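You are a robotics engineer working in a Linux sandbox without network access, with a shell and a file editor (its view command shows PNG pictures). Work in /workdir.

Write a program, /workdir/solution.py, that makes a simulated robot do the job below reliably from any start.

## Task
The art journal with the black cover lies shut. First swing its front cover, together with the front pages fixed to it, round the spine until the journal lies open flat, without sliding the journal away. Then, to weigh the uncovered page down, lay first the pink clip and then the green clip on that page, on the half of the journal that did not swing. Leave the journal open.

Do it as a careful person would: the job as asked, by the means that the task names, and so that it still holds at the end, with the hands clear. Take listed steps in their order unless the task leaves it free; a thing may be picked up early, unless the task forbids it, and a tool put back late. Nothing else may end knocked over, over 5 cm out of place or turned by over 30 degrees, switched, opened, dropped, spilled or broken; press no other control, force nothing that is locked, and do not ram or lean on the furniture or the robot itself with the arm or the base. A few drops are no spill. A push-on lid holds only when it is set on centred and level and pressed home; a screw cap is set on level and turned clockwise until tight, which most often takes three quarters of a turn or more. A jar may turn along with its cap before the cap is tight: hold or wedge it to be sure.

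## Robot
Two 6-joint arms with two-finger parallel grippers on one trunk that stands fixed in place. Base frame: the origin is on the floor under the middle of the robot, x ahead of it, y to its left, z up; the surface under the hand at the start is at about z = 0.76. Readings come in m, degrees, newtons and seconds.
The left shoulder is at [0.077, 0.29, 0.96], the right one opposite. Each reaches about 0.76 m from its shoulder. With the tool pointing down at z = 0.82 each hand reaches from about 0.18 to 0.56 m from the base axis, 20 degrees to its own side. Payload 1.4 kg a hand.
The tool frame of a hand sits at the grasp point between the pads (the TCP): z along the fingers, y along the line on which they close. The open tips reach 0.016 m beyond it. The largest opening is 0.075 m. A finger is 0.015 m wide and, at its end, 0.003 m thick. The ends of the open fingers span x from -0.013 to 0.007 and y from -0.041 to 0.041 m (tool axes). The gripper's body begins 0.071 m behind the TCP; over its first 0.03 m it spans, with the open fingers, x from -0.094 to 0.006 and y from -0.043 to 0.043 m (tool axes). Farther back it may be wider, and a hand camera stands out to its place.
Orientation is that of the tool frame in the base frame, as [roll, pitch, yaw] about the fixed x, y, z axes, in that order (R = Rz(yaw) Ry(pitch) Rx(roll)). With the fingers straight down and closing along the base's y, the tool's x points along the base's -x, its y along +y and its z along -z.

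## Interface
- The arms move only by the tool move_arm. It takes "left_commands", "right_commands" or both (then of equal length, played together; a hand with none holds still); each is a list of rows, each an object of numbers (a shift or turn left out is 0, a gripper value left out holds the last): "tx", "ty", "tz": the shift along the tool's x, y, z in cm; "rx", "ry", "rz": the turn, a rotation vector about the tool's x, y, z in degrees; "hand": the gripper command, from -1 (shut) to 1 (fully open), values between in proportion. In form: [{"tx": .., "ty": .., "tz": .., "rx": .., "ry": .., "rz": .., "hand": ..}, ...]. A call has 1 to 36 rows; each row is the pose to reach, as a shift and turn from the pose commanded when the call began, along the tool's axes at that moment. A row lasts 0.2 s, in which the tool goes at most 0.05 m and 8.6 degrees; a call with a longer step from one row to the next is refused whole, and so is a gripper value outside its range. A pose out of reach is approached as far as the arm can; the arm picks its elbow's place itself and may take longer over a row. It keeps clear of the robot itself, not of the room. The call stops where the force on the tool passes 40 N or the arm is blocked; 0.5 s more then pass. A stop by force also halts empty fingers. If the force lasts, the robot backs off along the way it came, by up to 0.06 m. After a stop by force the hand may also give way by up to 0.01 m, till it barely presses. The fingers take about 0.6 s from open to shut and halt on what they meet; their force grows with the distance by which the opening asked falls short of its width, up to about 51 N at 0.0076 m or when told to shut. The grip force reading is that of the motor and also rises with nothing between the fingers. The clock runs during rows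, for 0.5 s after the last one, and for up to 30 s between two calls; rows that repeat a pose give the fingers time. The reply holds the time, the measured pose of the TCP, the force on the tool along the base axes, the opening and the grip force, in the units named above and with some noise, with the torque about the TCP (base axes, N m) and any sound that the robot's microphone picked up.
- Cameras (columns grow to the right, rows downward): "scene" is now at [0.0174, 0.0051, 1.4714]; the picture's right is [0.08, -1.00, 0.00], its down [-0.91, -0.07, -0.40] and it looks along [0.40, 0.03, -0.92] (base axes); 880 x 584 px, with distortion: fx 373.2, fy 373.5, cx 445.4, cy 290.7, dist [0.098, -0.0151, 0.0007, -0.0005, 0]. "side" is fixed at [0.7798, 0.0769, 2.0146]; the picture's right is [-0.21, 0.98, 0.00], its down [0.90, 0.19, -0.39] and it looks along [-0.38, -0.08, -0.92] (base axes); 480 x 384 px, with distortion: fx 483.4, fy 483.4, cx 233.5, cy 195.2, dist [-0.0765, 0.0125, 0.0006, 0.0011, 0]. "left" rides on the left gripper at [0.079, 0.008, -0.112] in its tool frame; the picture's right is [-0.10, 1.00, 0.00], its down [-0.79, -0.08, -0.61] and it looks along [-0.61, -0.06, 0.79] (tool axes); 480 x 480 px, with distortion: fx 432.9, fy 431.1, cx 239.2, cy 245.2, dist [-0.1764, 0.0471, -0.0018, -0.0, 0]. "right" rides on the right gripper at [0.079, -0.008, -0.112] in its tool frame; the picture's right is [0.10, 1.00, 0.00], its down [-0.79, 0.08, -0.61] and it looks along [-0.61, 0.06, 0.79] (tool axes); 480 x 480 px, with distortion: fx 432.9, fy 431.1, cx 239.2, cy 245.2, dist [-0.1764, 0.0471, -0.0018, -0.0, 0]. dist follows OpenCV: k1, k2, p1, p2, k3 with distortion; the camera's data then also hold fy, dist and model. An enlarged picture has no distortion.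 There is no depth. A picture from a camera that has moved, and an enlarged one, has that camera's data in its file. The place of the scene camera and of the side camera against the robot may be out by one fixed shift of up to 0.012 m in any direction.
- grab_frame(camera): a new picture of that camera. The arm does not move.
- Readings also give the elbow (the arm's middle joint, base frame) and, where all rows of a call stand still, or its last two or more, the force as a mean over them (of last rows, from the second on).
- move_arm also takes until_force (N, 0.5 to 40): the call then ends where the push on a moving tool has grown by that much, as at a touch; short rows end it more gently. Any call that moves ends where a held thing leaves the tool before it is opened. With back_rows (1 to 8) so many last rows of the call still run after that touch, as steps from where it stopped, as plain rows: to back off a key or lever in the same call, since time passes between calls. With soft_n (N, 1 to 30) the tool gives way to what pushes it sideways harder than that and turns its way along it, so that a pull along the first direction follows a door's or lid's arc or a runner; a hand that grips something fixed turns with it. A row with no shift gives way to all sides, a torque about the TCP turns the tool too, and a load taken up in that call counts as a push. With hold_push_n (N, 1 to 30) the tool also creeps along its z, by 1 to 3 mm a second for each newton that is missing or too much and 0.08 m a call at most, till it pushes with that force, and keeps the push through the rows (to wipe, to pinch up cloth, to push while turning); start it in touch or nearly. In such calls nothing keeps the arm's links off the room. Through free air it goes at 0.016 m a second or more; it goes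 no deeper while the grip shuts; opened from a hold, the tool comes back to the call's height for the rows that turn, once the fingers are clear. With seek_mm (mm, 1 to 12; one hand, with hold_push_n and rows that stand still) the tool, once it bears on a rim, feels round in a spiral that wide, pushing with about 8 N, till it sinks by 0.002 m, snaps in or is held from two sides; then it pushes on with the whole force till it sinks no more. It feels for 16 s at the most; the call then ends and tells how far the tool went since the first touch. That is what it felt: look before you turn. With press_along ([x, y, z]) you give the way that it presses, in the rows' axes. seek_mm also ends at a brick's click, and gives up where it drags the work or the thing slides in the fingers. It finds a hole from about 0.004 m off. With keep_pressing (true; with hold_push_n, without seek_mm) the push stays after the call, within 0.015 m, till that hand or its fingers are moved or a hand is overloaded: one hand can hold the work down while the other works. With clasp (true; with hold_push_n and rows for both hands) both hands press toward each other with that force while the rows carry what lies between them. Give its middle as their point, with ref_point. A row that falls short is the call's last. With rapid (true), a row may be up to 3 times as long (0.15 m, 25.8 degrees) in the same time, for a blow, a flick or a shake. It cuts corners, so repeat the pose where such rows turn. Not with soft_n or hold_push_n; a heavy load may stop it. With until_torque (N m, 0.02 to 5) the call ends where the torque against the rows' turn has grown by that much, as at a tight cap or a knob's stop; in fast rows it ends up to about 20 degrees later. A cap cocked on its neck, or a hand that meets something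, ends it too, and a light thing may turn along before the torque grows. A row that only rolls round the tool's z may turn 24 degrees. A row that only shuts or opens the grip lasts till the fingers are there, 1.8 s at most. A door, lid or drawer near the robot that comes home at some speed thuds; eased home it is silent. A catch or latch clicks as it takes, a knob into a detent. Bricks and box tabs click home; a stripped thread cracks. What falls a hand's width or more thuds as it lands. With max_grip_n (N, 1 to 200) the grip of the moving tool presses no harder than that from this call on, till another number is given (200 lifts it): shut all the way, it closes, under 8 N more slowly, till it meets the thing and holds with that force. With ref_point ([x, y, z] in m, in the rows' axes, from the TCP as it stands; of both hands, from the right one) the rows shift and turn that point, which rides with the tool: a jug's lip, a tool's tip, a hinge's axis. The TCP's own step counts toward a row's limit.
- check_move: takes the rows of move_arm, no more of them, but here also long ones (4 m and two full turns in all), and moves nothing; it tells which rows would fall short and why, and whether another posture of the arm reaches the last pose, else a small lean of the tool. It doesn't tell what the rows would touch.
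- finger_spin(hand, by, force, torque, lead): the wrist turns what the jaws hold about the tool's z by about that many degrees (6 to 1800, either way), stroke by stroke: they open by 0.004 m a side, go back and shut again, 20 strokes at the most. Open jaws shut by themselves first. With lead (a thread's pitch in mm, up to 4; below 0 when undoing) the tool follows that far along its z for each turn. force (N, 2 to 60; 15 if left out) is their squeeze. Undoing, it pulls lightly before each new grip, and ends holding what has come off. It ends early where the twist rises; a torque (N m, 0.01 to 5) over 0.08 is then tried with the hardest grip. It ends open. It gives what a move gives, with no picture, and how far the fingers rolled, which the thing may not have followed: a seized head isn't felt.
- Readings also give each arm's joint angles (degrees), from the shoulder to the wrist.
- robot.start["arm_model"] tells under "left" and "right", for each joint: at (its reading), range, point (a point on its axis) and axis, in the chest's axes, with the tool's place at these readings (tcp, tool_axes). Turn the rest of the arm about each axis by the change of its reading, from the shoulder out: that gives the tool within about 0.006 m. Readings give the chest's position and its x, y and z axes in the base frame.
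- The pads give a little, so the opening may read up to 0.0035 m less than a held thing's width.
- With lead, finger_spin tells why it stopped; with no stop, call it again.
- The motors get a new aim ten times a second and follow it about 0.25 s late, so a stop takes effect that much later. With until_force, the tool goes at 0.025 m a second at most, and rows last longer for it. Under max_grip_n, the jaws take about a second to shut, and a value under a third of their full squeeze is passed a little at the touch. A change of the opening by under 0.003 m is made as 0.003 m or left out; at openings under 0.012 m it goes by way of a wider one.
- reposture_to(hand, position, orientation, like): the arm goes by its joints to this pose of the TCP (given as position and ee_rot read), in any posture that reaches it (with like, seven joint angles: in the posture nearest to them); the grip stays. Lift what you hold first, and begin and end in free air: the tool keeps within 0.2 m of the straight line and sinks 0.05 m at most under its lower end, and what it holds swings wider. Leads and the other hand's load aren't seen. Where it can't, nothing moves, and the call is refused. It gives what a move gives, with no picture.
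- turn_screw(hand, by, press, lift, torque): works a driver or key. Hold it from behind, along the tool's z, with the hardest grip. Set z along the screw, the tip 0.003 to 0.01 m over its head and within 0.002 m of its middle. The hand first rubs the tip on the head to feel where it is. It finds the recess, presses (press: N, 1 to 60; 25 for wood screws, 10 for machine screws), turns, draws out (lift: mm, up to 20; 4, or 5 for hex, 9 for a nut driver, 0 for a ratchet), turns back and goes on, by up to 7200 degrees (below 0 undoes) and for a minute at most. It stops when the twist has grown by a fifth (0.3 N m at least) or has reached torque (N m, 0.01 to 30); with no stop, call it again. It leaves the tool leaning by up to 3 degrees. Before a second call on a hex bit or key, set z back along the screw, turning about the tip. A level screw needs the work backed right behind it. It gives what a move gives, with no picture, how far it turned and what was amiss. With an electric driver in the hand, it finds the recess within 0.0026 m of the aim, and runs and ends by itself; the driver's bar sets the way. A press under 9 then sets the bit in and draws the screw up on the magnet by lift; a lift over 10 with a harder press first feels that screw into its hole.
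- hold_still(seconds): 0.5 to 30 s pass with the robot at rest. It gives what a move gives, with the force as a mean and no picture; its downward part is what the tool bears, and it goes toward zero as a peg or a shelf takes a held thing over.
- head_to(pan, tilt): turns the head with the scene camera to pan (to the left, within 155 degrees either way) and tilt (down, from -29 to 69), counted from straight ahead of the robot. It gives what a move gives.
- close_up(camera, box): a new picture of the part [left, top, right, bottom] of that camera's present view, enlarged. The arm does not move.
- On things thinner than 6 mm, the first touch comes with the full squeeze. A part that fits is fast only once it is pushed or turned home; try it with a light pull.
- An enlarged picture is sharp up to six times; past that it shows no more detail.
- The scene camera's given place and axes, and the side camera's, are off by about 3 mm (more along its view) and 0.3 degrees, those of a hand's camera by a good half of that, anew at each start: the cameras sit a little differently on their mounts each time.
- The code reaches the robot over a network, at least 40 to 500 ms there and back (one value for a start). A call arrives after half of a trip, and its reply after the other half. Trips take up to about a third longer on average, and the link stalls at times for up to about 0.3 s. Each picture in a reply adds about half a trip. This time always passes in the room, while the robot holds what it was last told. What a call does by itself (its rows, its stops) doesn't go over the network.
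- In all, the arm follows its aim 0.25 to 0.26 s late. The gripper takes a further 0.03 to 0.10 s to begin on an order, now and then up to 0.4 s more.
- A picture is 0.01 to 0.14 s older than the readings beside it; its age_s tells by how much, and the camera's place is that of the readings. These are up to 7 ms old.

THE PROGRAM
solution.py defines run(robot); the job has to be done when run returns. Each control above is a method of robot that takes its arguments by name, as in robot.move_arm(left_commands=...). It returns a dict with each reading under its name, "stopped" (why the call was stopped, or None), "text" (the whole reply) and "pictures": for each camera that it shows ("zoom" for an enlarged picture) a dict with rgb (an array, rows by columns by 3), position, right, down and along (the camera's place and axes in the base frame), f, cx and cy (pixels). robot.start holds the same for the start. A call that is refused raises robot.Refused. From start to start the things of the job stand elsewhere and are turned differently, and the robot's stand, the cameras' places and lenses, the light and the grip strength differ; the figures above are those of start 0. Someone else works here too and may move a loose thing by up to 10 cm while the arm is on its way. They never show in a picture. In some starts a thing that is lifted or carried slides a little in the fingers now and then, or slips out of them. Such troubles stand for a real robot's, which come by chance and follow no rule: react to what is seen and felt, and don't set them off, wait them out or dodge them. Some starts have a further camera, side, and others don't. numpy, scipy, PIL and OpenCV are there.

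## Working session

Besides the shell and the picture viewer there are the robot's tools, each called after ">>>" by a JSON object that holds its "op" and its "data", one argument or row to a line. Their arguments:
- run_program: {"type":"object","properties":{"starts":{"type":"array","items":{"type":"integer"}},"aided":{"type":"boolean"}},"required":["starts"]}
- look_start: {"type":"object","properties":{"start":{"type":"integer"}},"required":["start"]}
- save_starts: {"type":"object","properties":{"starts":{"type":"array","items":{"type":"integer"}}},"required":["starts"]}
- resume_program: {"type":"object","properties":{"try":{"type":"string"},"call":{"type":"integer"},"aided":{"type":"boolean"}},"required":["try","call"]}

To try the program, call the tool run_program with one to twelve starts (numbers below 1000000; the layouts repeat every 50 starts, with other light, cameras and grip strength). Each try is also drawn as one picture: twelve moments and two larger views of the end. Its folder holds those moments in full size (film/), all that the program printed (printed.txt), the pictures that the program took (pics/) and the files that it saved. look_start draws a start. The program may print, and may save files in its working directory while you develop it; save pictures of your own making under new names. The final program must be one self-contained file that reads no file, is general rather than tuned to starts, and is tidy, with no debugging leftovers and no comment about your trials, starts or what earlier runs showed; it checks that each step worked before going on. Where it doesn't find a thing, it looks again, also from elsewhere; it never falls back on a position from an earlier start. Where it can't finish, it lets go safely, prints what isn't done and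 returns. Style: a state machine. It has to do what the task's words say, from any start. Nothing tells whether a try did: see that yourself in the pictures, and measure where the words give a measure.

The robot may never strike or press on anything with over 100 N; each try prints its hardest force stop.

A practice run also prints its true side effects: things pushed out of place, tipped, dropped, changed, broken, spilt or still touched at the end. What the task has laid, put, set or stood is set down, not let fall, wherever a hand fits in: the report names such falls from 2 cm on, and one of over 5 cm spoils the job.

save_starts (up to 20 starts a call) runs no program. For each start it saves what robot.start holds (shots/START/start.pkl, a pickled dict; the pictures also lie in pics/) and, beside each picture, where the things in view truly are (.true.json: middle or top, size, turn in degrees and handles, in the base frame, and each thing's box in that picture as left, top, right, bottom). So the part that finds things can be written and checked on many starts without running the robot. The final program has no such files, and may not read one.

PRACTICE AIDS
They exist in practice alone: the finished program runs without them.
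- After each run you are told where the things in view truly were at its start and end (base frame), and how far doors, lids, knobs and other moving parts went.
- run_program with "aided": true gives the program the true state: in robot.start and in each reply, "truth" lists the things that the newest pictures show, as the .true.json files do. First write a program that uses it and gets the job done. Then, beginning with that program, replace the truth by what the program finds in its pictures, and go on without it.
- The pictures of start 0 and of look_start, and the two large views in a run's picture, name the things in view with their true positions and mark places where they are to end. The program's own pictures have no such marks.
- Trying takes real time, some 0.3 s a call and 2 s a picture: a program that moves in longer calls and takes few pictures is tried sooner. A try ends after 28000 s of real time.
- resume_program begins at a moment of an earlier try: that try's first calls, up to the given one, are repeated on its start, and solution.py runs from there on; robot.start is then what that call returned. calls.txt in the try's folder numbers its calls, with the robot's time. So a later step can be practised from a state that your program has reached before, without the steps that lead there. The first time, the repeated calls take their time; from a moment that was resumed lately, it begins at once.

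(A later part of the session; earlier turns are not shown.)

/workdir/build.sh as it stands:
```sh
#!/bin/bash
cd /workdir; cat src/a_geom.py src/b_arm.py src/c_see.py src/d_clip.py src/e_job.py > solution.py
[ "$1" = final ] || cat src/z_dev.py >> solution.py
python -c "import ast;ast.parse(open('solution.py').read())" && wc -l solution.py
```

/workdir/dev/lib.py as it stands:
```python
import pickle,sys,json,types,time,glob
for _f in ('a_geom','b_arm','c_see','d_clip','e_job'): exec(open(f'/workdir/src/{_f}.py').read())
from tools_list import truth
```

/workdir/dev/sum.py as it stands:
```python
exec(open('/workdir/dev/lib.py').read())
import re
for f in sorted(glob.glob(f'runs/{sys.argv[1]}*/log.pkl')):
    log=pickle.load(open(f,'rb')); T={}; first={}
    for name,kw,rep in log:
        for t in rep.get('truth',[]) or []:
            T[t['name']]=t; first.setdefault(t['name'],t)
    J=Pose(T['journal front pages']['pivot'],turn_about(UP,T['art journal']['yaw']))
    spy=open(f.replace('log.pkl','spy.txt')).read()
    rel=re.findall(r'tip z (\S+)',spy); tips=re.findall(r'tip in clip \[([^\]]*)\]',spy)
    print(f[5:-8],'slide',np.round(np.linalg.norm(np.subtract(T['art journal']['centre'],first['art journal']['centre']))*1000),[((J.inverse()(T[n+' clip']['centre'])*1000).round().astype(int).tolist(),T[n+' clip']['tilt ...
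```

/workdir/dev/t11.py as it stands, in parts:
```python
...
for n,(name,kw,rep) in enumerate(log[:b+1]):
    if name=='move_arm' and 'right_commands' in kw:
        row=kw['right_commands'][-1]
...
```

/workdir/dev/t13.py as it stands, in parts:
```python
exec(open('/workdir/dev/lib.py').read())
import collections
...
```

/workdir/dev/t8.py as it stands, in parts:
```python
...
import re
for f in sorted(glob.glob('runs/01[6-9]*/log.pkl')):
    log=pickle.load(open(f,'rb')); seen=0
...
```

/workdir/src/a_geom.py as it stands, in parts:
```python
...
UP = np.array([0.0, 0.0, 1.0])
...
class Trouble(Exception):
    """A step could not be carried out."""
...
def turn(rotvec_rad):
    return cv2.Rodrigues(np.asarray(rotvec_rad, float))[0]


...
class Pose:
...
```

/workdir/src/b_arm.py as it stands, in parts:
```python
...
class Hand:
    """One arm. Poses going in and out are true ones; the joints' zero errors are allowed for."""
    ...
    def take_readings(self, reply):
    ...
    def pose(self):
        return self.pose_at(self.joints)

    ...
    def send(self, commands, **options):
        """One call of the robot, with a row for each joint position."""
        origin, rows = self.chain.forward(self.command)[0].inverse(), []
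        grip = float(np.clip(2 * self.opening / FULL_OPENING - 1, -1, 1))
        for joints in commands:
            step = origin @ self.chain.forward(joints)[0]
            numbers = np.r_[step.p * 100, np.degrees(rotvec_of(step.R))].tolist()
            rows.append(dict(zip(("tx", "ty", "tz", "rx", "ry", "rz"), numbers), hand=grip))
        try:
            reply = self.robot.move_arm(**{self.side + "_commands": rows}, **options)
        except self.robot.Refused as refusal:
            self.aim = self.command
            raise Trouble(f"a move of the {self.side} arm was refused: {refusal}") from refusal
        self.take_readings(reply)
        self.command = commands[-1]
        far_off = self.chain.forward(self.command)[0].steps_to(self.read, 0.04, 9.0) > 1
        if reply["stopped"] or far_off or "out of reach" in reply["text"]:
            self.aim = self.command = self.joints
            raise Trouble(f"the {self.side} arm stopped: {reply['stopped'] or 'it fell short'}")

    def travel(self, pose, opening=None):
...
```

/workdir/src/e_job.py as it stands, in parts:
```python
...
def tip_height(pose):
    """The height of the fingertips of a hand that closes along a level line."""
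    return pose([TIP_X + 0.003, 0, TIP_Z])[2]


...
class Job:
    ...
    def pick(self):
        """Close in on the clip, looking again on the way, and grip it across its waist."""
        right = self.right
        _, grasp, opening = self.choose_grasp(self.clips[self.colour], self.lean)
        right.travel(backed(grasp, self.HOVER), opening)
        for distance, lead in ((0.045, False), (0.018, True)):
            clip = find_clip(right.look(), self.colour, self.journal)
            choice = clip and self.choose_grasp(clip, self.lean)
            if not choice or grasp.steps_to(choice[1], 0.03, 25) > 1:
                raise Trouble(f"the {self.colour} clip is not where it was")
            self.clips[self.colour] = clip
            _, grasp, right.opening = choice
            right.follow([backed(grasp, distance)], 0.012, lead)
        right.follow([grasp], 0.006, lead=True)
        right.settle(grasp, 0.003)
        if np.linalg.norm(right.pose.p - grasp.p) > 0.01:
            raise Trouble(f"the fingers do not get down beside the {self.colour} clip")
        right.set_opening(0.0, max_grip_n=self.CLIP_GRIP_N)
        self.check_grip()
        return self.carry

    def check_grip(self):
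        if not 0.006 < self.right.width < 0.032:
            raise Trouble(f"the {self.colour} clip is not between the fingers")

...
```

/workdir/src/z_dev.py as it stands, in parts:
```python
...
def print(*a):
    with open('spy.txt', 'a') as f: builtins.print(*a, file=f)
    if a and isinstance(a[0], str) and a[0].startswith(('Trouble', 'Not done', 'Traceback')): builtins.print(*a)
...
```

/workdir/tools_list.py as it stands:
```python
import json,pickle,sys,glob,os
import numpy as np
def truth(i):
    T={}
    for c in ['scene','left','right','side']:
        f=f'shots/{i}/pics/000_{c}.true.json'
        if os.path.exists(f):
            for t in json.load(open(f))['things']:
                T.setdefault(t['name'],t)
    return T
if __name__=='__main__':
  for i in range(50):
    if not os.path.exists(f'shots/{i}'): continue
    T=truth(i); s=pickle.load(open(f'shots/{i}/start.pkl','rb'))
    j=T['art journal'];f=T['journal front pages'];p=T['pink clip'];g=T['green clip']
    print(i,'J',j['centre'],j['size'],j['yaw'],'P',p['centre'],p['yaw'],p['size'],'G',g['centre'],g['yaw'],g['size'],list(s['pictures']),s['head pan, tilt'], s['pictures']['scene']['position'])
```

>>> {"op": "run_program", "data": {
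  "starts": [124,202,209,216,218,220,221,222,227],
  "aided": true
}}

```text
start 124: the program ran to its end; ended at 190 s after 99 calls; force stops 0; side effects: none; picture: runs/019_start124/film.png
truly, at the start (base frame, m): journal front pages middle [0.496, -0.027, 0.777], turned to -0.0 degrees (shut 0.0, open 183.0); pink clip middle [0.316, -0.226, 0.768], turned -151.0 degrees; art journal middle [0.498, -0.029, 0.767], turned -135.0 degrees; green clip middle [0.368, -0.088, 0.768], turned -92.0 degrees; pink clip jaw middle [0.313, -0.227, 0.778], turned to -0.0 degrees (shut 0.0, open 34.0); green clip jaw middle [0.368, -0.091, 0.778], turned to -0.0 degrees (shut 0.0, open 34.0); pen cap middle [0.401, -0.35, 0.769], turned -175.0 degrees; written journal page middle [0.497, -0.026, 0.773], turned to -0.0 degrees (shut 0.0, open 181.0); ballpoint pen middle [0.469, -0.343, 0.768], turned -175.0 degrees; paint towel middle [0.439, -0.48, 0.774], its own corners [[0.47, -0.372, 0.766], [0.459, -0.375, 0.772], [0.449, -0.367, 0.776], [0.474, -0.377, 0.783]], 27% lying open; kraft art board middle [0.231, -0.521, 0.761], turned -42.0 degrees
truly, at the end (base frame, m): journal front pages middle [0.598, 0.071, 0.768], turned to 182.1 degrees (shut 0.0, open 183.0); pink clip middle [0.52, -0.061, 0.782], turned -153.0 degrees; art journal middle [0.503, -0.026, 0.767], turned -135.0 degrees; green clip middle [0.465, -0.007, 0.781], turned -145.0 degrees; pen cap middle [0.401, -0.35, 0.769], turned -175.0 degrees; paint towel middle [0.439, -0.48, 0.774], its own corners [[0.47, -0.372, 0.766], [0.459, -0.375, 0.772], [0.449, -0.367, 0.776], [0.474, -0.377, 0.783]], 27% lying open; kraft art board middle [0.231, -0.521, 0.761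], turned -42.0 degrees; ballpoint pen middle [0.469, -0.343, 0.768], turned -175.0 degrees; wooden stamp middle [0.131, -0.654, 0.773], turned -138.0 degrees; heat tool switch middle [0.396, -0.732, 0.812], slid to 0.0 (shut 0.0, open 0.012); heat tool middle [0.371, -0.725, 0.784], turned 163.0 degrees; wooden stamp middle [0.184, -0.707, 0.773], turned -131.0 degrees; cling stamp middle [0.624, -0.489, 0.769], turned -135.0 degrees; stamp case lid middle [0.643, -0.573, 0.784], turned to -0.0 degrees (shut 0.0, open 175.0); heart stamp set middle [0.664, -0.543, 0.789], turned -133.0 degrees; wooden stamp middle [0.117, -0.739, 0.773], turned -129.0 degrees
truly, parts that move: journal front pages turns from 0 (shut) to 183 (open) degrees: -0 at the start, -0 to 182.1 on the way, 182.1 at the end; pink clip jaw turns from 0 (shut) to 34 (open) degrees: -0 at the start, -0 to -0 on the way, -0 at the end; green clip jaw turns from 0 (shut) to 34 (open) degrees: -0 at the start, -0 to -0 on the way, -0 at the end; written journal page turns from 0 (shut) to 181 (open) degrees: -0 at the start, -0 to -0 on the way, -0 at the end; stamp case lid turns from 0 (shut) to 175 (open) degrees: -0 at the start, -0 to -0 on the way, -0 at the end; heat tool switch slides from 0 (shut) to 12 (open) mm: 0 at the start, 0 to 0 on the way, 0 at the end; blank journal page turns from 0 (shut) to 181 (open) degrees: -0 at the start, -0 to -0 on the way, -0 at the end

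start 202: the program ran to its end; ended at 147 s after 91 calls; force stops 0; side effects: none; picture: runs/019_start202/film.png
truly, at the start (base frame, m): journal front pages middle [0.567, -0.027, 0.777], turned to -0.0 degrees (shut 0.0, open 183.0); pink clip middle [0.438, -0.225, 0.768], turned -52.0 degrees; art journal middle [0.568, -0.029, 0.767], turned -135.0 degrees; green clip middle [0.46, -0.098, 0.768], turned -93.0 degrees; pink clip jaw middle [0.44, -0.227, 0.778], turned to -0.0 degrees (shut 0.0, open 34.0); green clip jaw middle [0.46, -0.101, 0.778], turned to -0.0 degrees (shut 0.0, open 34.0); pen cap middle [0.471, -0.35, 0.769], turned -175.0 degrees; ballpoint pen middle [0.539, -0.343, 0.768], turned -175.0 degrees; written journal page middle [0.568, -0.026, 0.773], turned to -0.0 degrees (shut 0.0, open 181.0); blank journal page middle [0.568, -0.026, 0.773], turned to -0.0 degrees (shut 0.0, open 181.0); kraft art board middle [0.302, -0.521, 0.761], turned -42.0 degrees; paint towel middle [0.51, -0.48, 0.774], its own corners [[0.541, -0.372, 0.766], [0.53, -0.375, 0.772], [0.519, -0.367, 0.776], [0.544, -0.377, 0.783]], 27% lying open
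truly, at the end (base frame, m): journal front pages middle [0.664, 0.07, 0.767], turned to 182.1 degrees (shut 0.0, open 183.0); pink clip middle [0.592, -0.063, 0.782], turned 24.0 degrees; art journal middle [0.57, -0.028, 0.767], turned -135.0 degrees; green clip middle [0.535, -0.007, 0.781], turned -149.0 degrees; kraft art board middle [0.302, -0.521, 0.761], turned -42.0 degrees; pen cap middle [0.471, -0.35, 0.769], turned -175.0 degrees; paint towel middle [0.51, -0.48, 0.774], its own corners [[0.541, -0.372, 0.766], [0.53, -0.375, 0.772], [0.519, -0.367, 0.776], [0.544, -0.377, 0.783]], 27% lying open; ballpoint pen middle [0.539, -0.343, 0.768], turned -175.0 degrees; wooden stamp middle [0.202, -0.654, 0.773], turned -138.0 degrees; wooden stamp middle [0.255, -0.707, 0.773], turned -131.0 degrees; heat tool middle [0.442, -0.725, 0.784], turned 163.0 degrees; wooden stamp middle [0.188, -0.739, 0.773], turned -129.0 degrees
truly, parts that move: journal front pages turns from 0 (shut) to 183 (open) degrees: -0 at the start, -0 to 182.1 on the way, 182.1 at the end; pink clip jaw turns from 0 (shut) to 34 (open) degrees: -0 at the start, -0 to -0 on the way, -0 at the end; green clip jaw turns from 0 (shut) to 34 (open) degrees: -0 at the start, -0 to -0 on the way, -0 at the end; written journal page turns from 0 (shut) to 181 (open) degrees: -0 at the start, -0 to -0 on the way, -0 at the end; blank journal page turns from 0 (shut) to 181 (open) degrees: -0 at the start, -0 to -0 on the way, -0 at the end; stamp case lid turns from 0 (shut) to 175 (open) degrees: -0 at the start, -0 to -0 on the way, -0 at the end
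Trouble in pick: the green clip is not where it was

start 209: the program ran to its end; ended at 176 s after 107 calls; force stops 0; side effects: none; picture: runs/019_start209/film.png
truly, at the start (base frame, m): journal front pages middle [0.532, 0.009, 0.777], turned to -0.0 degrees (shut 0.0, open 183.0); pink clip middle [0.334, -0.024, 0.768], turned 80.0 degrees; art journal middle [0.533, 0.007, 0.767], turned -135.0 degrees; green clip middle [0.484, -0.082, 0.768], turned -38.0 degrees; pink clip jaw middle [0.334, -0.021, 0.778], turned to -0.0 degrees (shut 0.0, open 34.0); green clip jaw middle [0.486, -0.084, 0.778], turned to -0.0 degrees (shut 0.0, open 34.0); written journal page middle [0.533, 0.01, 0.773], turned to -0.0 degrees (shut 0.0, open 181.0); blank journal page middle [0.533, 0.01, 0.773], turned to -0.0 degrees (shut 0.0, open 181.0); pen cap middle [0.436, -0.315, 0.769], turned -175.0 degrees; ballpoint pen middle [0.504, -0.308, 0.768], turned -175.0 degrees
truly, at the end (base frame, m): journal front pages middle [0.63, 0.107, 0.767], turned to 182.1 degrees (shut 0.0, open 183.0); pink clip middle [0.557, -0.022, 0.782], turned 29.0 degrees; art journal middle [0.535, 0.009, 0.767], turned -135.0 degrees; green clip middle [0.499, 0.029, 0.781], turned 36.0 degrees; kraft art board middle [0.267, -0.486, 0.761], turned -42.0 degrees; pen cap middle [0.436, -0.315, 0.769], turned -175.0 degrees; paint towel middle [0.474, -0.445, 0.774], its own corners [[0.505, -0.337, 0.766], [0.495, -0.339, 0.772], [0.484, -0.331, 0.776], [0.509, -0.342, 0.783]], 27% lying open; ballpoint pen middle [0.504, -0.308, 0.768], turned -175.0 degrees; wooden stamp middle [0.219, -0.672, 0.773], turned -131.0 degrees; heat tool middle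 [0.406, -0.689, 0.784], turned 163.0 degrees; cling stamp middle [0.66, -0.454, 0.769], turned -135.0 degrees
truly, parts that move: journal front pages turns from 0 (shut) to 183 (open) degrees: -0 at the start, -0 to 182.1 on the way, 182.1 at the end; pink clip jaw turns from 0 (shut) to 34 (open) degrees: -0 at the start, -0 to 0.5 on the way, -0 at the end; green clip jaw turns from 0 (shut) to 34 (open) degrees: -0 at the start, -0 to -0 on the way, -0 at the end; written journal page turns from 0 (shut) to 181 (open) degrees: -0 at the start, -0 to -0 on the way, -0 at the end; blank journal page turns from 0 (shut) to 181 (open) degrees: -0 at the start, -0 to -0 on the way, -0 at the end; stamp case lid turns from 0 (shut) to 175 (open) degrees: -0 at the start, -0 to -0 on the way, -0 at the end
Trouble in pick: the pink clip is not where it was

start 216: the program ran to its end; ended at 152 s after 92 calls; force stops 0; side effects: none; picture: runs/019_start216/film.png
truly, at the start (base frame, m): journal front pages middle [0.559, -0.001, 0.777], turned to -0.0 degrees (shut 0.0, open 183.0); pink clip middle [0.309, -0.172, 0.768], turned 171.0 degrees; art journal middle [0.561, -0.004, 0.767], turned -135.0 degrees; green clip middle [0.432, -0.056, 0.768], turned 93.0 degrees; pink clip jaw middle [0.306, -0.171, 0.778], turned to -0.0 degrees (shut 0.0, open 34.0); green clip jaw middle [0.432, -0.053, 0.778], turned to -0.0 degrees (shut 0.0, open 34.0); pen cap middle [0.436, -0.315, 0.769], turned -175.0 degrees; ballpoint pen middle [0.504, -0.308, 0.768], turned -175.0 degrees; written journal page middle [0.56, 0.0, 0.773], turned to -0.0 degrees (shut 0.0, open 181.0); blank journal page middle [0.56, 0.0, 0.773], turned to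 -0.0 degrees (shut 0.0, open 181.0); paint towel middle [0.474, -0.445, 0.774], its own corners [[0.505, -0.337, 0.766], [0.495, -0.339, 0.772], [0.484, -0.331, 0.776], [0.509, -0.342, 0.783]], 27% lying open; kraft art board middle [0.267, -0.486, 0.761], turned -42.0 degrees
truly, at the end (base frame, m): journal front pages middle [0.657, 0.096, 0.768], turned to 182.1 degrees (shut 0.0, open 183.0); pink clip middle [0.58, -0.04, 0.782], turned -153.0 degrees; art journal middle [0.562, -0.002, 0.767], turned -135.0 degrees; green clip middle [0.53, 0.02, 0.781], turned 33.0 degrees; kraft art board middle [0.267, -0.486, 0.761], turned -42.0 degrees; pen cap middle [0.436, -0.315, 0.769], turned -175.0 degrees; paint towel middle [0.474, -0.445, 0.774], its own corners [[0.505, -0.337, 0.766], [0.495, -0.339, 0.772], [0.484, -0.331, 0.776], [0.509, -0.342, 0.783]], 27% lying open; ballpoint pen middle [0.504, -0.308, 0.768], turned -175.0 degrees; wooden stamp middle [0.166, -0.619, 0.773], turned -138.0 degrees; wooden stamp middle [0.219, -0.672, 0.773], turned -131.0 degrees; heat tool switch middle [0.432, -0.697, 0.812], slid to 0.0 (shut 0.0, open 0.012); heat tool middle [0.406, -0.689, 0.784], turned 163.0 degrees; wooden stamp middle [0.152, -0.704, 0.773], turned -129.0 degrees; wooden stamp middle [0.205, -0.757, 0.773], turned -143.0 degrees; cling stamp middle [0.66, -0.454, 0.769], turned -135.0 degrees
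truly, parts that move: journal front pages turns from 0 (shut) to 183 (open) degrees: -0 at the start, -0 to 182.1 on the way, 182.1 at the end; pink clip jaw turns from 0 (shut) to 34 (open) degrees: -0 at the start, -0 to -0 on the way, -0 at the end; green clip jaw turns from 0 (shut) to 34 (open) degrees: -0 at the start, -0 to -0 on the way, -0 at the end; written journal page turns from 0 (shut) to 181 (open) degrees: -0 at the start, -0 to -0 on the way, -0 at the end; blank journal page turns from 0 (shut) to 181 (open) degrees: -0 at the start, -0 to -0 on the way, -0 at the end; heat tool switch slides from 0 (shut) to 12 (open) mm: 0 at the start, 0 to 0 on the way, 0 at the end
Trouble in pick: the green clip is not between the fingers

start 218: the program ran to its end; ended at 183 s after 106 calls; force stops 0; side effects: none; picture: runs/019_start218/film.png
truly, at the start (base frame, m): journal front pages middle [0.532, 0.009, 0.777], turned to -0.0 degrees (shut 0.0, open 183.0); pink clip middle [0.371, -0.032, 0.768], turned 125.0 degrees; art journal middle [0.533, 0.007, 0.767], turned -135.0 degrees; green clip middle [0.347, -0.167, 0.768], turned -163.0 degrees; green clip jaw middle [0.344, -0.168, 0.778], turned to -0.0 degrees (shut 0.0, open 34.0); pink clip jaw middle [0.369, -0.03, 0.778], turned to -0.0 degrees (shut 0.0, open 34.0); written journal page middle [0.533, 0.01, 0.773], turned to -0.0 degrees (shut 0.0, open 181.0); blank journal page middle [0.533, 0.01, 0.773], turned to -0.0 degrees (shut 0.0, open 181.0); pen cap middle [0.436, -0.315, 0.769], turned -175.0 degrees; ballpoint pen middle [0.504, -0.308, 0.768], turned -175.0 degrees
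truly, at the end (base frame, m): journal front pages middle [0.628, 0.105, 0.767], turned to 182.1 degrees (shut 0.0, open 183.0); pink clip middle [0.555, -0.027, 0.782], turned 29.0 degrees; art journal middle [0.533, 0.007, 0.767], turned -135.0 degrees; green clip middle [0.495, 0.025, 0.781], turned -142.0 degrees; kraft art board middle [0.267, -0.486, 0.761], turned -42.0 degrees; pen cap middle [0.436, -0.315, 0.769], turned -175.0 degrees; paint towel middle [0.474, -0.445, 0.774], its own corners [[0.505, -0.337, 0.766], [0.495, -0.339, 0.772], [0.484, -0.331, 0.776], [0.509, -0.342, 0.783]], 27% lying open; ballpoint pen middle [0.504, -0.308, 0.768], turned -175.0 degrees; wooden stamp middle [0.166, -0.619, 0.773], turned -138.0 degrees; wooden stamp middle [0.219, -0.672, 0.773], turned -131.0 degrees; heat tool middle [0.406, -0.689, 0.784], turned 163.0 degrees; wooden stamp middle [0.152, -0.704, 0.773], turned -129.0 degrees; wooden stamp middle [0.205, -0.757, 0.773], turned -143.0 degrees; cling stamp middle [0.66, -0.454, 0.769], turned -135.0 degrees
truly, parts that move: journal front pages turns from 0 (shut) to 183 (open) degrees: -0 at the start, -0 to 182.1 on the way, 182.1 at the end; green clip jaw turns from 0 (shut) to 34 (open) degrees: -0 at the start, -0 to -0 on the way, -0 at the end; pink clip jaw turns from 0 (shut) to 34 (open) degrees: -0 at the start, -0 to -0 on the way, -0 at the end; written journal page turns from 0 (shut) to 181 (open) degrees: -0 at the start, -0 to -0 on the way, -0 at the end; blank journal page turns from 0 (shut) to 181 (open) degrees: -0 at the start, -0 to -0 on the way, -0 at the end; blue clip jaw turns from 0 (shut) to 34 (open) degrees: -0 at the start, -0 to -0 on the way, -0 at the end
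Trouble in pick: the green clip is not where it was

start 220: the program ran to its end; ended at 163 s after 89 calls; force stops 0; side effects: none; picture: runs/019_start220/film.png
truly, at the start (base frame, m): journal front pages middle [0.532, -0.062, 0.777], turned to -0.0 degrees (shut 0.0, open 183.0); pink clip middle [0.3, -0.148, 0.768], turned 123.0 degrees; art journal middle [0.533, -0.064, 0.767], turned -135.0 degrees; green clip middle [0.371, -0.141, 0.768], turned 112.0 degrees; pink clip jaw middle [0.298, -0.146, 0.778], turned to -0.0 degrees (shut 0.0, open 34.0); green clip jaw middle [0.37, -0.138, 0.778], turned to -0.0 degrees (shut 0.0, open 34.0); written journal page middle [0.533, -0.061, 0.773], turned to -0.0 degrees (shut 0.0, open 181.0); blank journal page middle [0.533, -0.061, 0.773], turned to -0.0 degrees (shut 0.0, open 181.0); pen cap middle [0.436, -0.386, 0.769], turned -175.0 degrees; ballpoint pen middle [0.504, -0.378, 0.768], turned -175.0 degrees
truly, at the end (base frame, m): journal front pages middle [0.63, 0.037, 0.767], turned to 182.1 degrees (shut 0.0, open 183.0); pink clip middle [0.554, -0.096, 0.782], turned -158.0 degrees; art journal middle [0.536, -0.061, 0.767], turned -135.0 degrees; green clip middle [0.497, -0.041, 0.781], turned -150.0 degrees; pen cap middle [0.436, -0.386, 0.769], turned -175.0 degrees; kraft art board middle [0.267, -0.556, 0.761], turned -42.0 degrees; paint towel middle [0.474, -0.516, 0.774], its own corners [[0.505, -0.407, 0.766], [0.495, -0.41, 0.772], [0.484, -0.402, 0.776], [0.509, -0.413, 0.783]], 27% lying open; ballpoint pen middle [0.504, -0.378, 0.768], turned -175.0 degrees; wooden stamp middle [0.166, -0.689, 0.773], turned -138.0 degrees; wooden stamp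 middle [0.219, -0.742, 0.773], turned -131.0 degrees; heat tool switch middle [0.432, -0.768, 0.812], slid to 0.0 (shut 0.0, open 0.012); heat tool middle [0.406, -0.76, 0.784], turned 163.0 degrees; cling stamp middle [0.66, -0.524, 0.769], turned -135.0 degrees
truly, parts that move: journal front pages turns from 0 (shut) to 183 (open) degrees: -0 at the start, -0 to 182.1 on the way, 182.1 at the end; pink clip jaw turns from 0 (shut) to 34 (open) degrees: -0 at the start, -0 to -0 on the way, -0 at the end; green clip jaw turns from 0 (shut) to 34 (open) degrees: -0 at the start, -0 to -0 on the way, -0 at the end; written journal page turns from 0 (shut) to 181 (open) degrees: -0 at the start, -0 to -0 on the way, -0 at the end; blank journal page turns from 0 (shut) to 181 (open) degrees: -0 at the start, -0 to -0 on the way, -0 at the end; heat tool switch slides from 0 (shut) to 12 (open) mm: 0 at the start, 0 to 0 on the way, 0 at the end
Trouble in pick: the green clip is not where it was

start 221: the program ran to its end; ended at 185 s after 112 calls; force stops 0; side effects: none; picture: runs/019_start221/film.png
truly, at the start (base frame, m): journal front pages middle [0.461, 0.009, 0.777], turned to -0.0 degrees (shut 0.0, open 183.0); pink clip middle [0.292, -0.115, 0.768], turned 62.0 degrees; art journal middle [0.462, 0.007, 0.767], turned -135.0 degrees; green clip middle [0.317, -0.003, 0.768], turned 93.0 degrees; pink clip jaw middle [0.293, -0.112, 0.778], turned to -0.0 degrees (shut 0.0, open 34.0); green clip jaw middle [0.317, 0.0, 0.778], turned to -0.0 degrees (shut 0.0, open 34.0); written journal page middle [0.462, 0.01, 0.773], turned to -0.0 degrees (shut 0.0, open 181.0); blank journal page middle [0.462, 0.01,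 0.773], turned to -0.0 degrees (shut 0.0, open 181.0); pen cap middle [0.365, -0.315, 0.769], turned -175.0 degrees; ballpoint pen middle [0.433, -0.308, 0.768], turned -175.0 degrees
truly, at the end (base frame, m): journal front pages middle [0.561, 0.108, 0.767], turned to 182.1 degrees (shut 0.0, open 183.0); pink clip middle [0.485, -0.02, 0.782], turned 34.0 degrees; art journal middle [0.465, 0.011, 0.767], turned -135.0 degrees; green clip middle [0.427, 0.031, 0.781], turned 43.0 degrees; paint towel middle [0.404, -0.445, 0.774], its own corners [[0.435, -0.337, 0.766], [0.424, -0.339, 0.772], [0.413, -0.331, 0.776], [0.438, -0.342, 0.783]], 27% lying open; pen cap middle [0.365, -0.315, 0.769], turned -175.0 degrees; kraft art board middle [0.196, -0.486, 0.761], turned -42.0 degrees; ballpoint pen middle [0.433, -0.308, 0.768], turned -175.0 degrees; heat tool middle [0.336, -0.689, 0.784], turned 163.0 degrees; wooden stamp middle [0.096, -0.619, 0.773], turned -138.0 degrees; cling stamp middle [0.589, -0.454, 0.769], turned -135.0 degrees; stamp case lid middle [0.608, -0.538, 0.784], turned to -0.0 degrees (shut 0.0, open 175.0); heart stamp set middle [0.629, -0.508, 0.789], turned -133.0 degrees; stamp case middle [0.608, -0.537, 0.773], turned -136.0 degrees; rose stamp set middle [0.64, -0.503, 0.787], turned -137.0 degrees; green clip jaw middle [0.429, 0.033, 0.791], turned to -0.0 degrees (shut 0.0, open 34.0)
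truly, parts that move: journal front pages turns from 0 (shut) to 183 (open) degrees: -0 at the start, -0 to 182.1 on the way, 182.1 at the end; pink clip jaw turns from 0 (shut) to 34 (open) degrees: -0 at the start, -0 to 0.1 on the way, -0 at the end; green clip jaw turns from 0 (shut) to 34 (open) degrees: -0 at the start, -0 to -0 on the way, -0 at the end; written journal page turns from 0 (shut) to 181 (open) degrees: -0 at the start, -0 to -0 on the way, -0 at the end; blank journal page turns from 0 (shut) to 181 (open) degrees: -0 at the start, -0 to -0 on the way, -0 at the end; stamp case lid turns from 0 (shut) to 175 (open) degrees: -0 at the start, -0 to -0 on the way, -0 at the end
Trouble in carry: the right arm stopped: stopped in row 8 (right hand): the held thing left the tool; the commanded pose is now the measured one

start 222: the program ran to its end; ended at 229 s after 117 calls; force stops 0; side effects: none; picture: runs/019_start222/film.png
truly, at the start (base frame, m): journal front pages middle [0.532, 0.009, 0.777], turned to -0.0 degrees (shut 0.0, open 183.0); pink clip middle [0.457, -0.088, 0.768], turned 173.0 degrees; art journal middle [0.533, 0.006, 0.767], turned -135.0 degrees; green clip middle [0.403, -0.037, 0.768], turned 62.0 degrees; green clip jaw middle [0.405, -0.034, 0.778], turned to -0.0 degrees (shut 0.0, open 34.0); pink clip jaw middle [0.454, -0.088, 0.778], turned to -0.0 degrees (shut 0.0, open 34.0); written journal page middle [0.533, 0.01, 0.773], turned to -0.0 degrees (shut 0.0, open 181.0); blank journal page middle [0.533, 0.01, 0.773], turned to -0.0 degrees (shut 0.0, open 181.0); pen cap middle [0.436, -0.315, 0.769], turned -175.0 degrees; ballpoint pen middle [0.504, -0.308, 0.768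], turned -175.0 degrees
truly, at the end (base frame, m): journal front pages middle [0.63, 0.106, 0.768], turned to 182.1 degrees (shut 0.0, open 183.0); pink clip middle [0.551, -0.024, 0.782], turned -152.0 degrees; art journal middle [0.535, 0.009, 0.767], turned -135.0 degrees; green clip middle [0.499, 0.031, 0.781], turned 38.0 degrees; kraft art board middle [0.267, -0.486, 0.761], turned -42.0 degrees; pen cap middle [0.436, -0.315, 0.769], turned -175.0 degrees; paint towel middle [0.474, -0.445, 0.774], its own corners [[0.505, -0.337, 0.766], [0.495, -0.339, 0.772], [0.484, -0.332, 0.776], [0.509, -0.342, 0.783]], 27% lying open; ballpoint pen middle [0.504, -0.308, 0.768], turned -175.0 degrees; wooden stamp middle [0.219, -0.672, 0.773], turned -131.0 degrees; heat tool switch middle [0.431, -0.697, 0.812], slid to 0.0 (shut 0.0, open 0.012); heat tool middle [0.406, -0.689, 0.784], turned 163.0 degrees; cling stamp middle [0.66, -0.454, 0.769], turned -135.0 degrees
truly, parts that move: journal front pages turns from 0 (shut) to 183 (open) degrees: -0 at the start, -0 to 182.1 on the way, 182.1 at the end; green clip jaw turns from 0 (shut) to 34 (open) degrees: -0 at the start, -0 to -0 on the way, -0 at the end; pink clip jaw turns from 0 (shut) to 34 (open) degrees: -0 at the start, -0 to 0.1 on the way, -0 at the end; written journal page turns from 0 (shut) to 181 (open) degrees: -0 at the start, -0 to -0 on the way, -0 at the end; blank journal page turns from 0 (shut) to 181 (open) degrees: -0 at the start, -0 to -0 on the way, -0 at the end; stamp case lid turns from 0 (shut) to 175 (open) degrees: -0 at the start, -0 to -0 on the way, -0 at the end; heat tool switch slides from 0 (shut) to 12 (open) mm: 0 at the start, 0 to 0 on the way, 0 at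 the end

start 227: the program ran to its end; ended at 179 s after 99 calls; force stops 0; side effects: none; picture: runs/019_start227/film.png
truly, at the start (base frame, m): journal front pages middle [0.532, 0.009, 0.777], turned to -0.0 degrees (shut 0.0, open 183.0); pink clip middle [0.407, -0.095, 0.768], turned -127.0 degrees; art journal middle [0.533, 0.006, 0.767], turned -135.0 degrees; green clip middle [0.501, -0.127, 0.768], turned 2.0 degrees; pink clip jaw middle [0.405, -0.097, 0.778], turned to -0.0 degrees (shut 0.0, open 34.0); green clip jaw middle [0.504, -0.127, 0.778], turned to -0.0 degrees (shut 0.0, open 34.0); written journal page middle [0.533, 0.01, 0.773], turned to -0.0 degrees (shut 0.0, open 181.0); blank journal page middle [0.533, 0.01, 0.773], turned to -0.0 degrees (shut 0.0, open 181.0); pen cap middle [0.436, -0.315, 0.769], turned -175.0 degrees; ballpoint pen middle [0.504, -0.308, 0.768], turned -175.0 degrees
truly, at the end (base frame, m): journal front pages middle [0.63, 0.107, 0.767], turned to 182.1 degrees (shut 0.0, open 183.0); pink clip middle [0.555, -0.027, 0.782], turned -155.0 degrees; art journal middle [0.535, 0.009, 0.767], turned -135.0 degrees; green clip middle [0.494, 0.027, 0.781], turned 35.0 degrees; kraft art board middle [0.267, -0.486, 0.761], turned -42.0 degrees; pen cap middle [0.436, -0.315, 0.769], turned -175.0 degrees; paint towel middle [0.474, -0.445, 0.774], its own corners [[0.505, -0.337, 0.766], [0.495, -0.339, 0.772], [0.484, -0.332, 0.776], [0.509, -0.342, 0.783]], 27% lying open; ballpoint pen middle [0.504, -0.308, 0.768], turned -175.0 degrees; wooden stamp middle [0.219, -0.672, 0.773], turned -131.0 degrees; heat tool middle [0.406, -0.689, 0.784], turned 163.0 degrees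; cling stamp middle [0.66, -0.454, 0.769], turned -135.0 degrees
truly, parts that move: journal front pages turns from 0 (shut) to 183 (open) degrees: -0 at the start, -0 to 182.1 on the way, 182.1 at the end; pink clip jaw turns from 0 (shut) to 34 (open) degrees: -0 at the start, -0 to -0 on the way, -0 at the end; green clip jaw turns from 0 (shut) to 34 (open) degrees: -0 at the start, -0 to -0 on the way, -0 at the end; written journal page turns from 0 (shut) to 181 (open) degrees: -0 at the start, -0 to -0 on the way, -0 at the end; blank journal page turns from 0 (shut) to 181 (open) degrees: -0 at the start, -0 to -0 on the way, -0 at the end; blue clip jaw turns from 0 (shut) to 34 (open) degrees: -0 at the start, -0 to -0 on the way, -0 at the end; stamp case lid turns from 0 (shut) to 175 (open) degrees: -0 at the start, -0 to -0 on the way, -0 at the end
```

```bash
cd /workdir; python dev/sum.py 019; for s in 216 221; do echo == $s; grep -v "journal (" runs/019_start$s/spy.txt | grep -v "  cal" | cut -c1-160; done; grep -h "heard" runs/019*/spy.txt runs/01[678]*/spy.txt; grep -c "journal (" runs/019*/spy.txt
```

```text
019_start124 slide 6.0 [([81, 39, 8], 1), ([82, -38, 7], 1)] rel ['-9.6', '3.8', '4.5'] tips ['4.6 -0. 4.1', '1.4 -2.5 2.5', '1.9 0.8 3.7'] hook ['147.7 -11.1  -6.9'] Trouble 0
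019_start202 slide 2.0 [([77, 43, 8], 1), ([78, -37, 7], 1)] rel ['8.2', '3.4'] tips ['-0.9 -0.4 4.8', '3.9 -1.9 1.'] hook ['144.7 -10.9  -6.9'] Trouble 1
019_start209 slide 3.0 [([75, 40, 8], 1), ([80, -37, 7], 1)] rel ['-12.0', '8.8', '5.0'] tips ['-4.2 1.2 1.9', '-0.2 -1.2 4.3', '-1. -0.7 4.3'] hook ['145.1 -12.3  -6.5'] Trouble 1
019_start216 slide 2.0 [([83, 42, 8], 1), ([76, -36, 7], 1)] rel ['16.8', '9.3'] tips ['-4. 2.3 2.1', '-2.2 -1.9 3.2'] hook ['144.7 -11.6  -9.1'] Trouble 1
019_start218 slide 0.0 [([78, 42, 8], 1), ([83, -37, 7], 1)] rel ['-11.3', '7.2', '7.6'] tips ['-1.3 2.6 2.2', '0.8 0.3 4.2', '0.9 0.2 5.3'] hook ['146.7 -10.9  -6. '] Trouble 1
019_start220 slide 4.0 [([81, 40, 8], 1), ([82, -40, 7], 1)] rel ['4.0', '1.9'] tips ['3.4 2.3 3.8', '4. 1. 3.2'] hook ['145.4 -12.3  -6.6'] Trouble 1
019_start221 slide 5.0 [([77, 37, 8], 1), ([82, -40, 7], 1)] rel ['-10.8', '1.6', '5.1'] tips ['-2.8 -2.2 3.1', '-4.8 0.3 3.3', '-5.1 0.8 2.5', '0.2 -0.5 5.9'] hook ['146.  -12.7  -5.6'] Trouble 1
019_start222 slide 4.0 [([81, 37, 8], 1), ([78, -39, 7], 1)] rel ['-9.5', '-11.0', '5.9', '6.3'] tips ['-2.5 -2.1 4.4', '2.8 1.3 2.5', '-0.7 -0.7 4.7', '-1.6 0.7 4.'] hook ['146.7 -11.2  -5.3'] Trouble 0
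019_start227 slide 4.0 [([80, 42, 8], 1), ([85, -40, 7], 1)] rel ['-12.9', '8.1', '4.7'] tips ['2.1 0.1 1.9', '-0.4 -0.3 4.', '1. -1.2 2.8'] hook ['145.5  -9.3  -6.9'] Trouble 0
== 216
[0 t0] survey
  # 4 pink ([0.309, -0.172, 0.768], 171.0, 0)
  # 4 green ([0.432, -0.056, 0.768], 93.0, 0)
[6 t6] calibrate
[18 t26] plan_opening
  skew None None
[18 t26] plan_move
  move green 15 [230.1  59.8 -12.1]
[18 t26] pick
  # 22 green ([0.397, -0.091, 0.768], 84.0, 0)
Trouble in pick: the green clip is not between the fingers
[25 t38] put_down
[25 t38] back_off
[27 t41] survey
  # 29 green ([0.379, -0.109, 0.768], 82.0, 0)
[30 t46] plan_opening
  skew 0 25
[30 t46] hook
  tip [144.7 -11.6  -9.1] tabshift [ 0.8 -3.2  6.7] None
[37 t61] lift
  tip [ 91.  -16.5 108.1] tabshift [ 0.8 -3.2  6.7] 50
[46 t70] take_over
[51 t76] lay_open
[56 t94] survey
[58 t97] plan_move
  move pink 19 [82. 40.  0.]
[58 t97] pick
  width 0.0171 tip in clip [-4.   2.3  2.1] side False err [12.9  0.2]
[66 t108] carry
  release: width 0.0162 tip z 16.8
  # 71 pink ([0.579, -0.04, 0.791], -153.0, 17)
[73 t120] survey
  # 75 pink ([0.58, -0.04, 0.782], -153.0, 1)
[75 t124] plan_move
  move green 21 [ 82. -40.   0.]
[75 t124] pick
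  width 0.0171 tip in clip [-2.2 -1.9  3.2] side False err [ 8.8 -0.2]
[83 t136] carry
  release: width 0.0159 tip z 9.3
  # 88 green ([0.53, 0.02, 0.781], 33.0, 0)
[90 t147] survey
The journal is open, both clips are on it.
== 221
[0 t0] survey
  # 4 pink ([0.292, -0.115, 0.768], 62.0, 0)
  # 4 green ([0.317, -0.003, 0.768], 93.0, 0)
[6 t6] calibrate
[18 t26] plan_opening
  skew None None
[18 t26] plan_move
  move green 15 [230.1  59.9 -12.9]
[18 t26] pick
  width 0.0185 tip in clip [-2.8 -2.2  3.1] side False err [-6.3 11.7]
[26 t39] carry
  release: width 0.0179 tip z -10.8
  # 31 green ([0.392, -0.143, 0.769], 29.0, 3)
[33 t52] survey
[36 t55] plan_opening
  skew 0 31
[36 t55] hook
  tip [146.  -12.7  -5.6] tabshift [ 4.1 -2.9  4.7] None
[43 t72] lift
  tip [ 91.5 -13.4 103. ] tabshift [ 4.1 -2.9  4.7] 48
[52 t81] take_over
[57 t87] lay_open
[62 t106] survey
[64 t109] plan_move
  move pink 15 [82. 40.  0.]
[64 t109] pick
  width 0.0177 tip in clip [-4.8  0.3  3.3] side False err [-2.   8.9]
[72 t121] carry
  release: width 0.0177 tip z 1.6
  # 77 pink ([0.485, -0.02, 0.782], 34.0, 1)
[79 t132] survey
[81 t136] plan_move
  move green 15 [ 82. -40.   0.]
[81 t136] pick
  width 0.0174 tip in clip [-5.1  0.8  2.5] side False err [0.5 3.4]
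[89 t147] carry
  # 91 STOP stopped in row 8 (right hand): the held thing left the tool; the commanded pose is now the measured one
  # 91 TEXT stopped in row 8 (right hand): the held thing left the tool; the commanded pose is now the measured one
  # 91 green ([0.385, -0.046, 0.774], 47.0, 12)
Trouble in carry: the right arm stopped: stopped in row 8 (right hand): the held thing left the tool; the commanded pose is now the measured one
[91 t151] put_down
[91 t151] back_off
[93 t155] survey
[95 t158] plan_move
  move green 15 [ 82. -40.   0.]
[95 t158] pick
  width 0.0195 tip in clip [ 0.2 -0.5  5.9] side False err [ 0.2 10.1]
[103 t170] carry
  release: width 0.0195 tip z 5.1
  # 108 green ([0.427, 0.031, 0.787], 43.0, 11)
[110 t181] survey
  # 112 green ([0.427, 0.031, 0.781], 43.0, 1)
The journal is open, both clips are on it.
  # 30 TEXT heard: thud
runs/019_start124/spy.txt:11
runs/019_start202/spy.txt:10
runs/019_start209/spy.txt:10
runs/019_start216/spy.txt:10
runs/019_start218/spy.txt:10
runs/019_start220/spy.txt:11
runs/019_start221/spy.txt:11
runs/019_start222/spy.txt:10
runs/019_start227/spy.txt:10
```

```bash
cd /workdir; python - <<'E'
p='src/b_arm.py'; s=open(p).read()
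s=s.replace('''        if reply["stopped"] or far_off or "out of reach" in reply["text"]:
            self.aim = self.command = self.joints
            raise''','''        if reply["stopped"] or far_off or "out of reach" in reply["text"]:
            self.aim = self.command = self.joints
        if reply["stopped"] or far_off:
            raise''')
open(p,'w').write(s)
p='src/e_job.py'; s=open(p).read()
s=s.replace('''        self.check_grip()
        self.leans_tried.clear()
''','''        self.check_grip()
        if np.linalg.norm(right.pose.p - release.p) > 0.015:
            raise Trouble(f"the {self.colour} clip does not get down to its spot")
        self.leans_tried.clear()
''')
open(p,'w').write(s)
E
cat > dev/t14.py <<'E'
exec(open('/workdir/dev/lib.py').read())
import re
o=[]
for f in sorted(glob.glob('runs/01[6-9]*/log.pkl')):
    log=pickle.load(open(f,'rb')); spy=open(f.replace('log.pkl','spy.txt')).read()
    H=Hand(types.SimpleNamespace(start=log[0][2]),'right'); aim=H.read; R={}
    for n,(name,kw,rep) in enumerate(log):
        if name=='move_arm' and 'right_commands' in kw:
            row=kw['right_commands'][-1]
            aim=aim@Pose(np.array([row['tx'],row['ty'],row['tz']])/100,turn(np.radians([row['rx'],row['ry'],row['rz']])))
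            H.take_readings(rep)
            if rep['stopped']: aim=H.read
            R[n]=(aim,H.read)
    for m in re.finditer(r'\[(\d+) t\d+\] carry\n(  #.*\n)*  release',spy):
        n=int(m.group(1))+4
        a,r=R[n]; a0,r0=R[n-1]
        o.append(np.r_[(a.p-r.p)*1000, (r.p-a0.p+UP*0.012)*1000])
o=np.array(o); print(len(o)); print(np.sort(np.linalg.norm(o[:,3:],axis=1)).round(0))
E
python dev/t14.py
```

```text
83
[ 1.  1.  1.  2.  2.  2.  2.  2.  2.  2.  3.  3.  3.  4.  4.  4.  5.  5.
  5.  5.  5.  6.  6.  6.  6.  6.  6.  6.  6.  7.  7.  7.  7.  7.  7.  7.
  7.  8.  8.  8.  8.  8.  8.  8.  8.  8.  8.  9.  9.  9.  9.  9.  9.  9.
  9.  9.  9. 10. 10. 10. 10. 10. 10. 11. 11. 11. 11. 11. 11. 11. 11. 12.
 12. 12. 12. 12. 12. 13. 13. 17. 19. 22. 26.]
```

```bash
cd /workdir; python - <<'E'
p='src/e_job.py'; s=open(p).read()
s=s.replace('''        if np.linalg.norm(right.pose.p - release.p) > 0.015:
''','''        if tip_height(right.pose) > tip_height(release) + 0.016:
''')
open(p,'w').write(s)
E
./build.sh final; awk 'length>120{print FILENAME": "FNR": "length}' solution.py; grep -n "#" solution.py | grep -v "# -----"; grep -n "pickle\|open(\|truth\|spy" solution.py; cp solution.py solution_final_a.py
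```

```text
1163 solution.py
18:# The journal's frame: origin in the middle of the hinge, x to the fore edge,
19:# y from the tail to the head, z up.
31:# The clips in the order of their laying, with the least tint that counts as their colour.
34:# The robot's own bulk, with a margin.
38:# The gripper, in the tool's frame.
43:TIP_GAP = 0.004  # between the fingertips and what a gripped clip lies on
191:    FRICTION = np.array([0.15, 0.55, 0.35, 0.3, 0.3, 0.25])  # how far each joint trails its command
197:        self.errors = np.zeros(9)  # six joint zeros (radians) and the base's shift
200:        self.aim = self.command = self.joints  # where the joints are to go, and what they were told
712:        self.rise = {"scene": 0.0, "side": 0.0}  # how much higher each camera is than it says
824:    # Places for a clip in the journal's frame, best first: on the page, and on the desk clear of the tab.
835:        self.laid = 0  # how many of the clips were set down on the page and are still there
836:        self.near_journal = self.skew = self.slant = self.angle = None  # for the opening under way
837:        self.colour = self.spots = self.spot = self.lean = self.release = None  # for the clip under way
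964:        self.near_journal, self.calibrated = self.journal, False  # a second attempt starts with new sightings
1008:    def lay_open(self):
```

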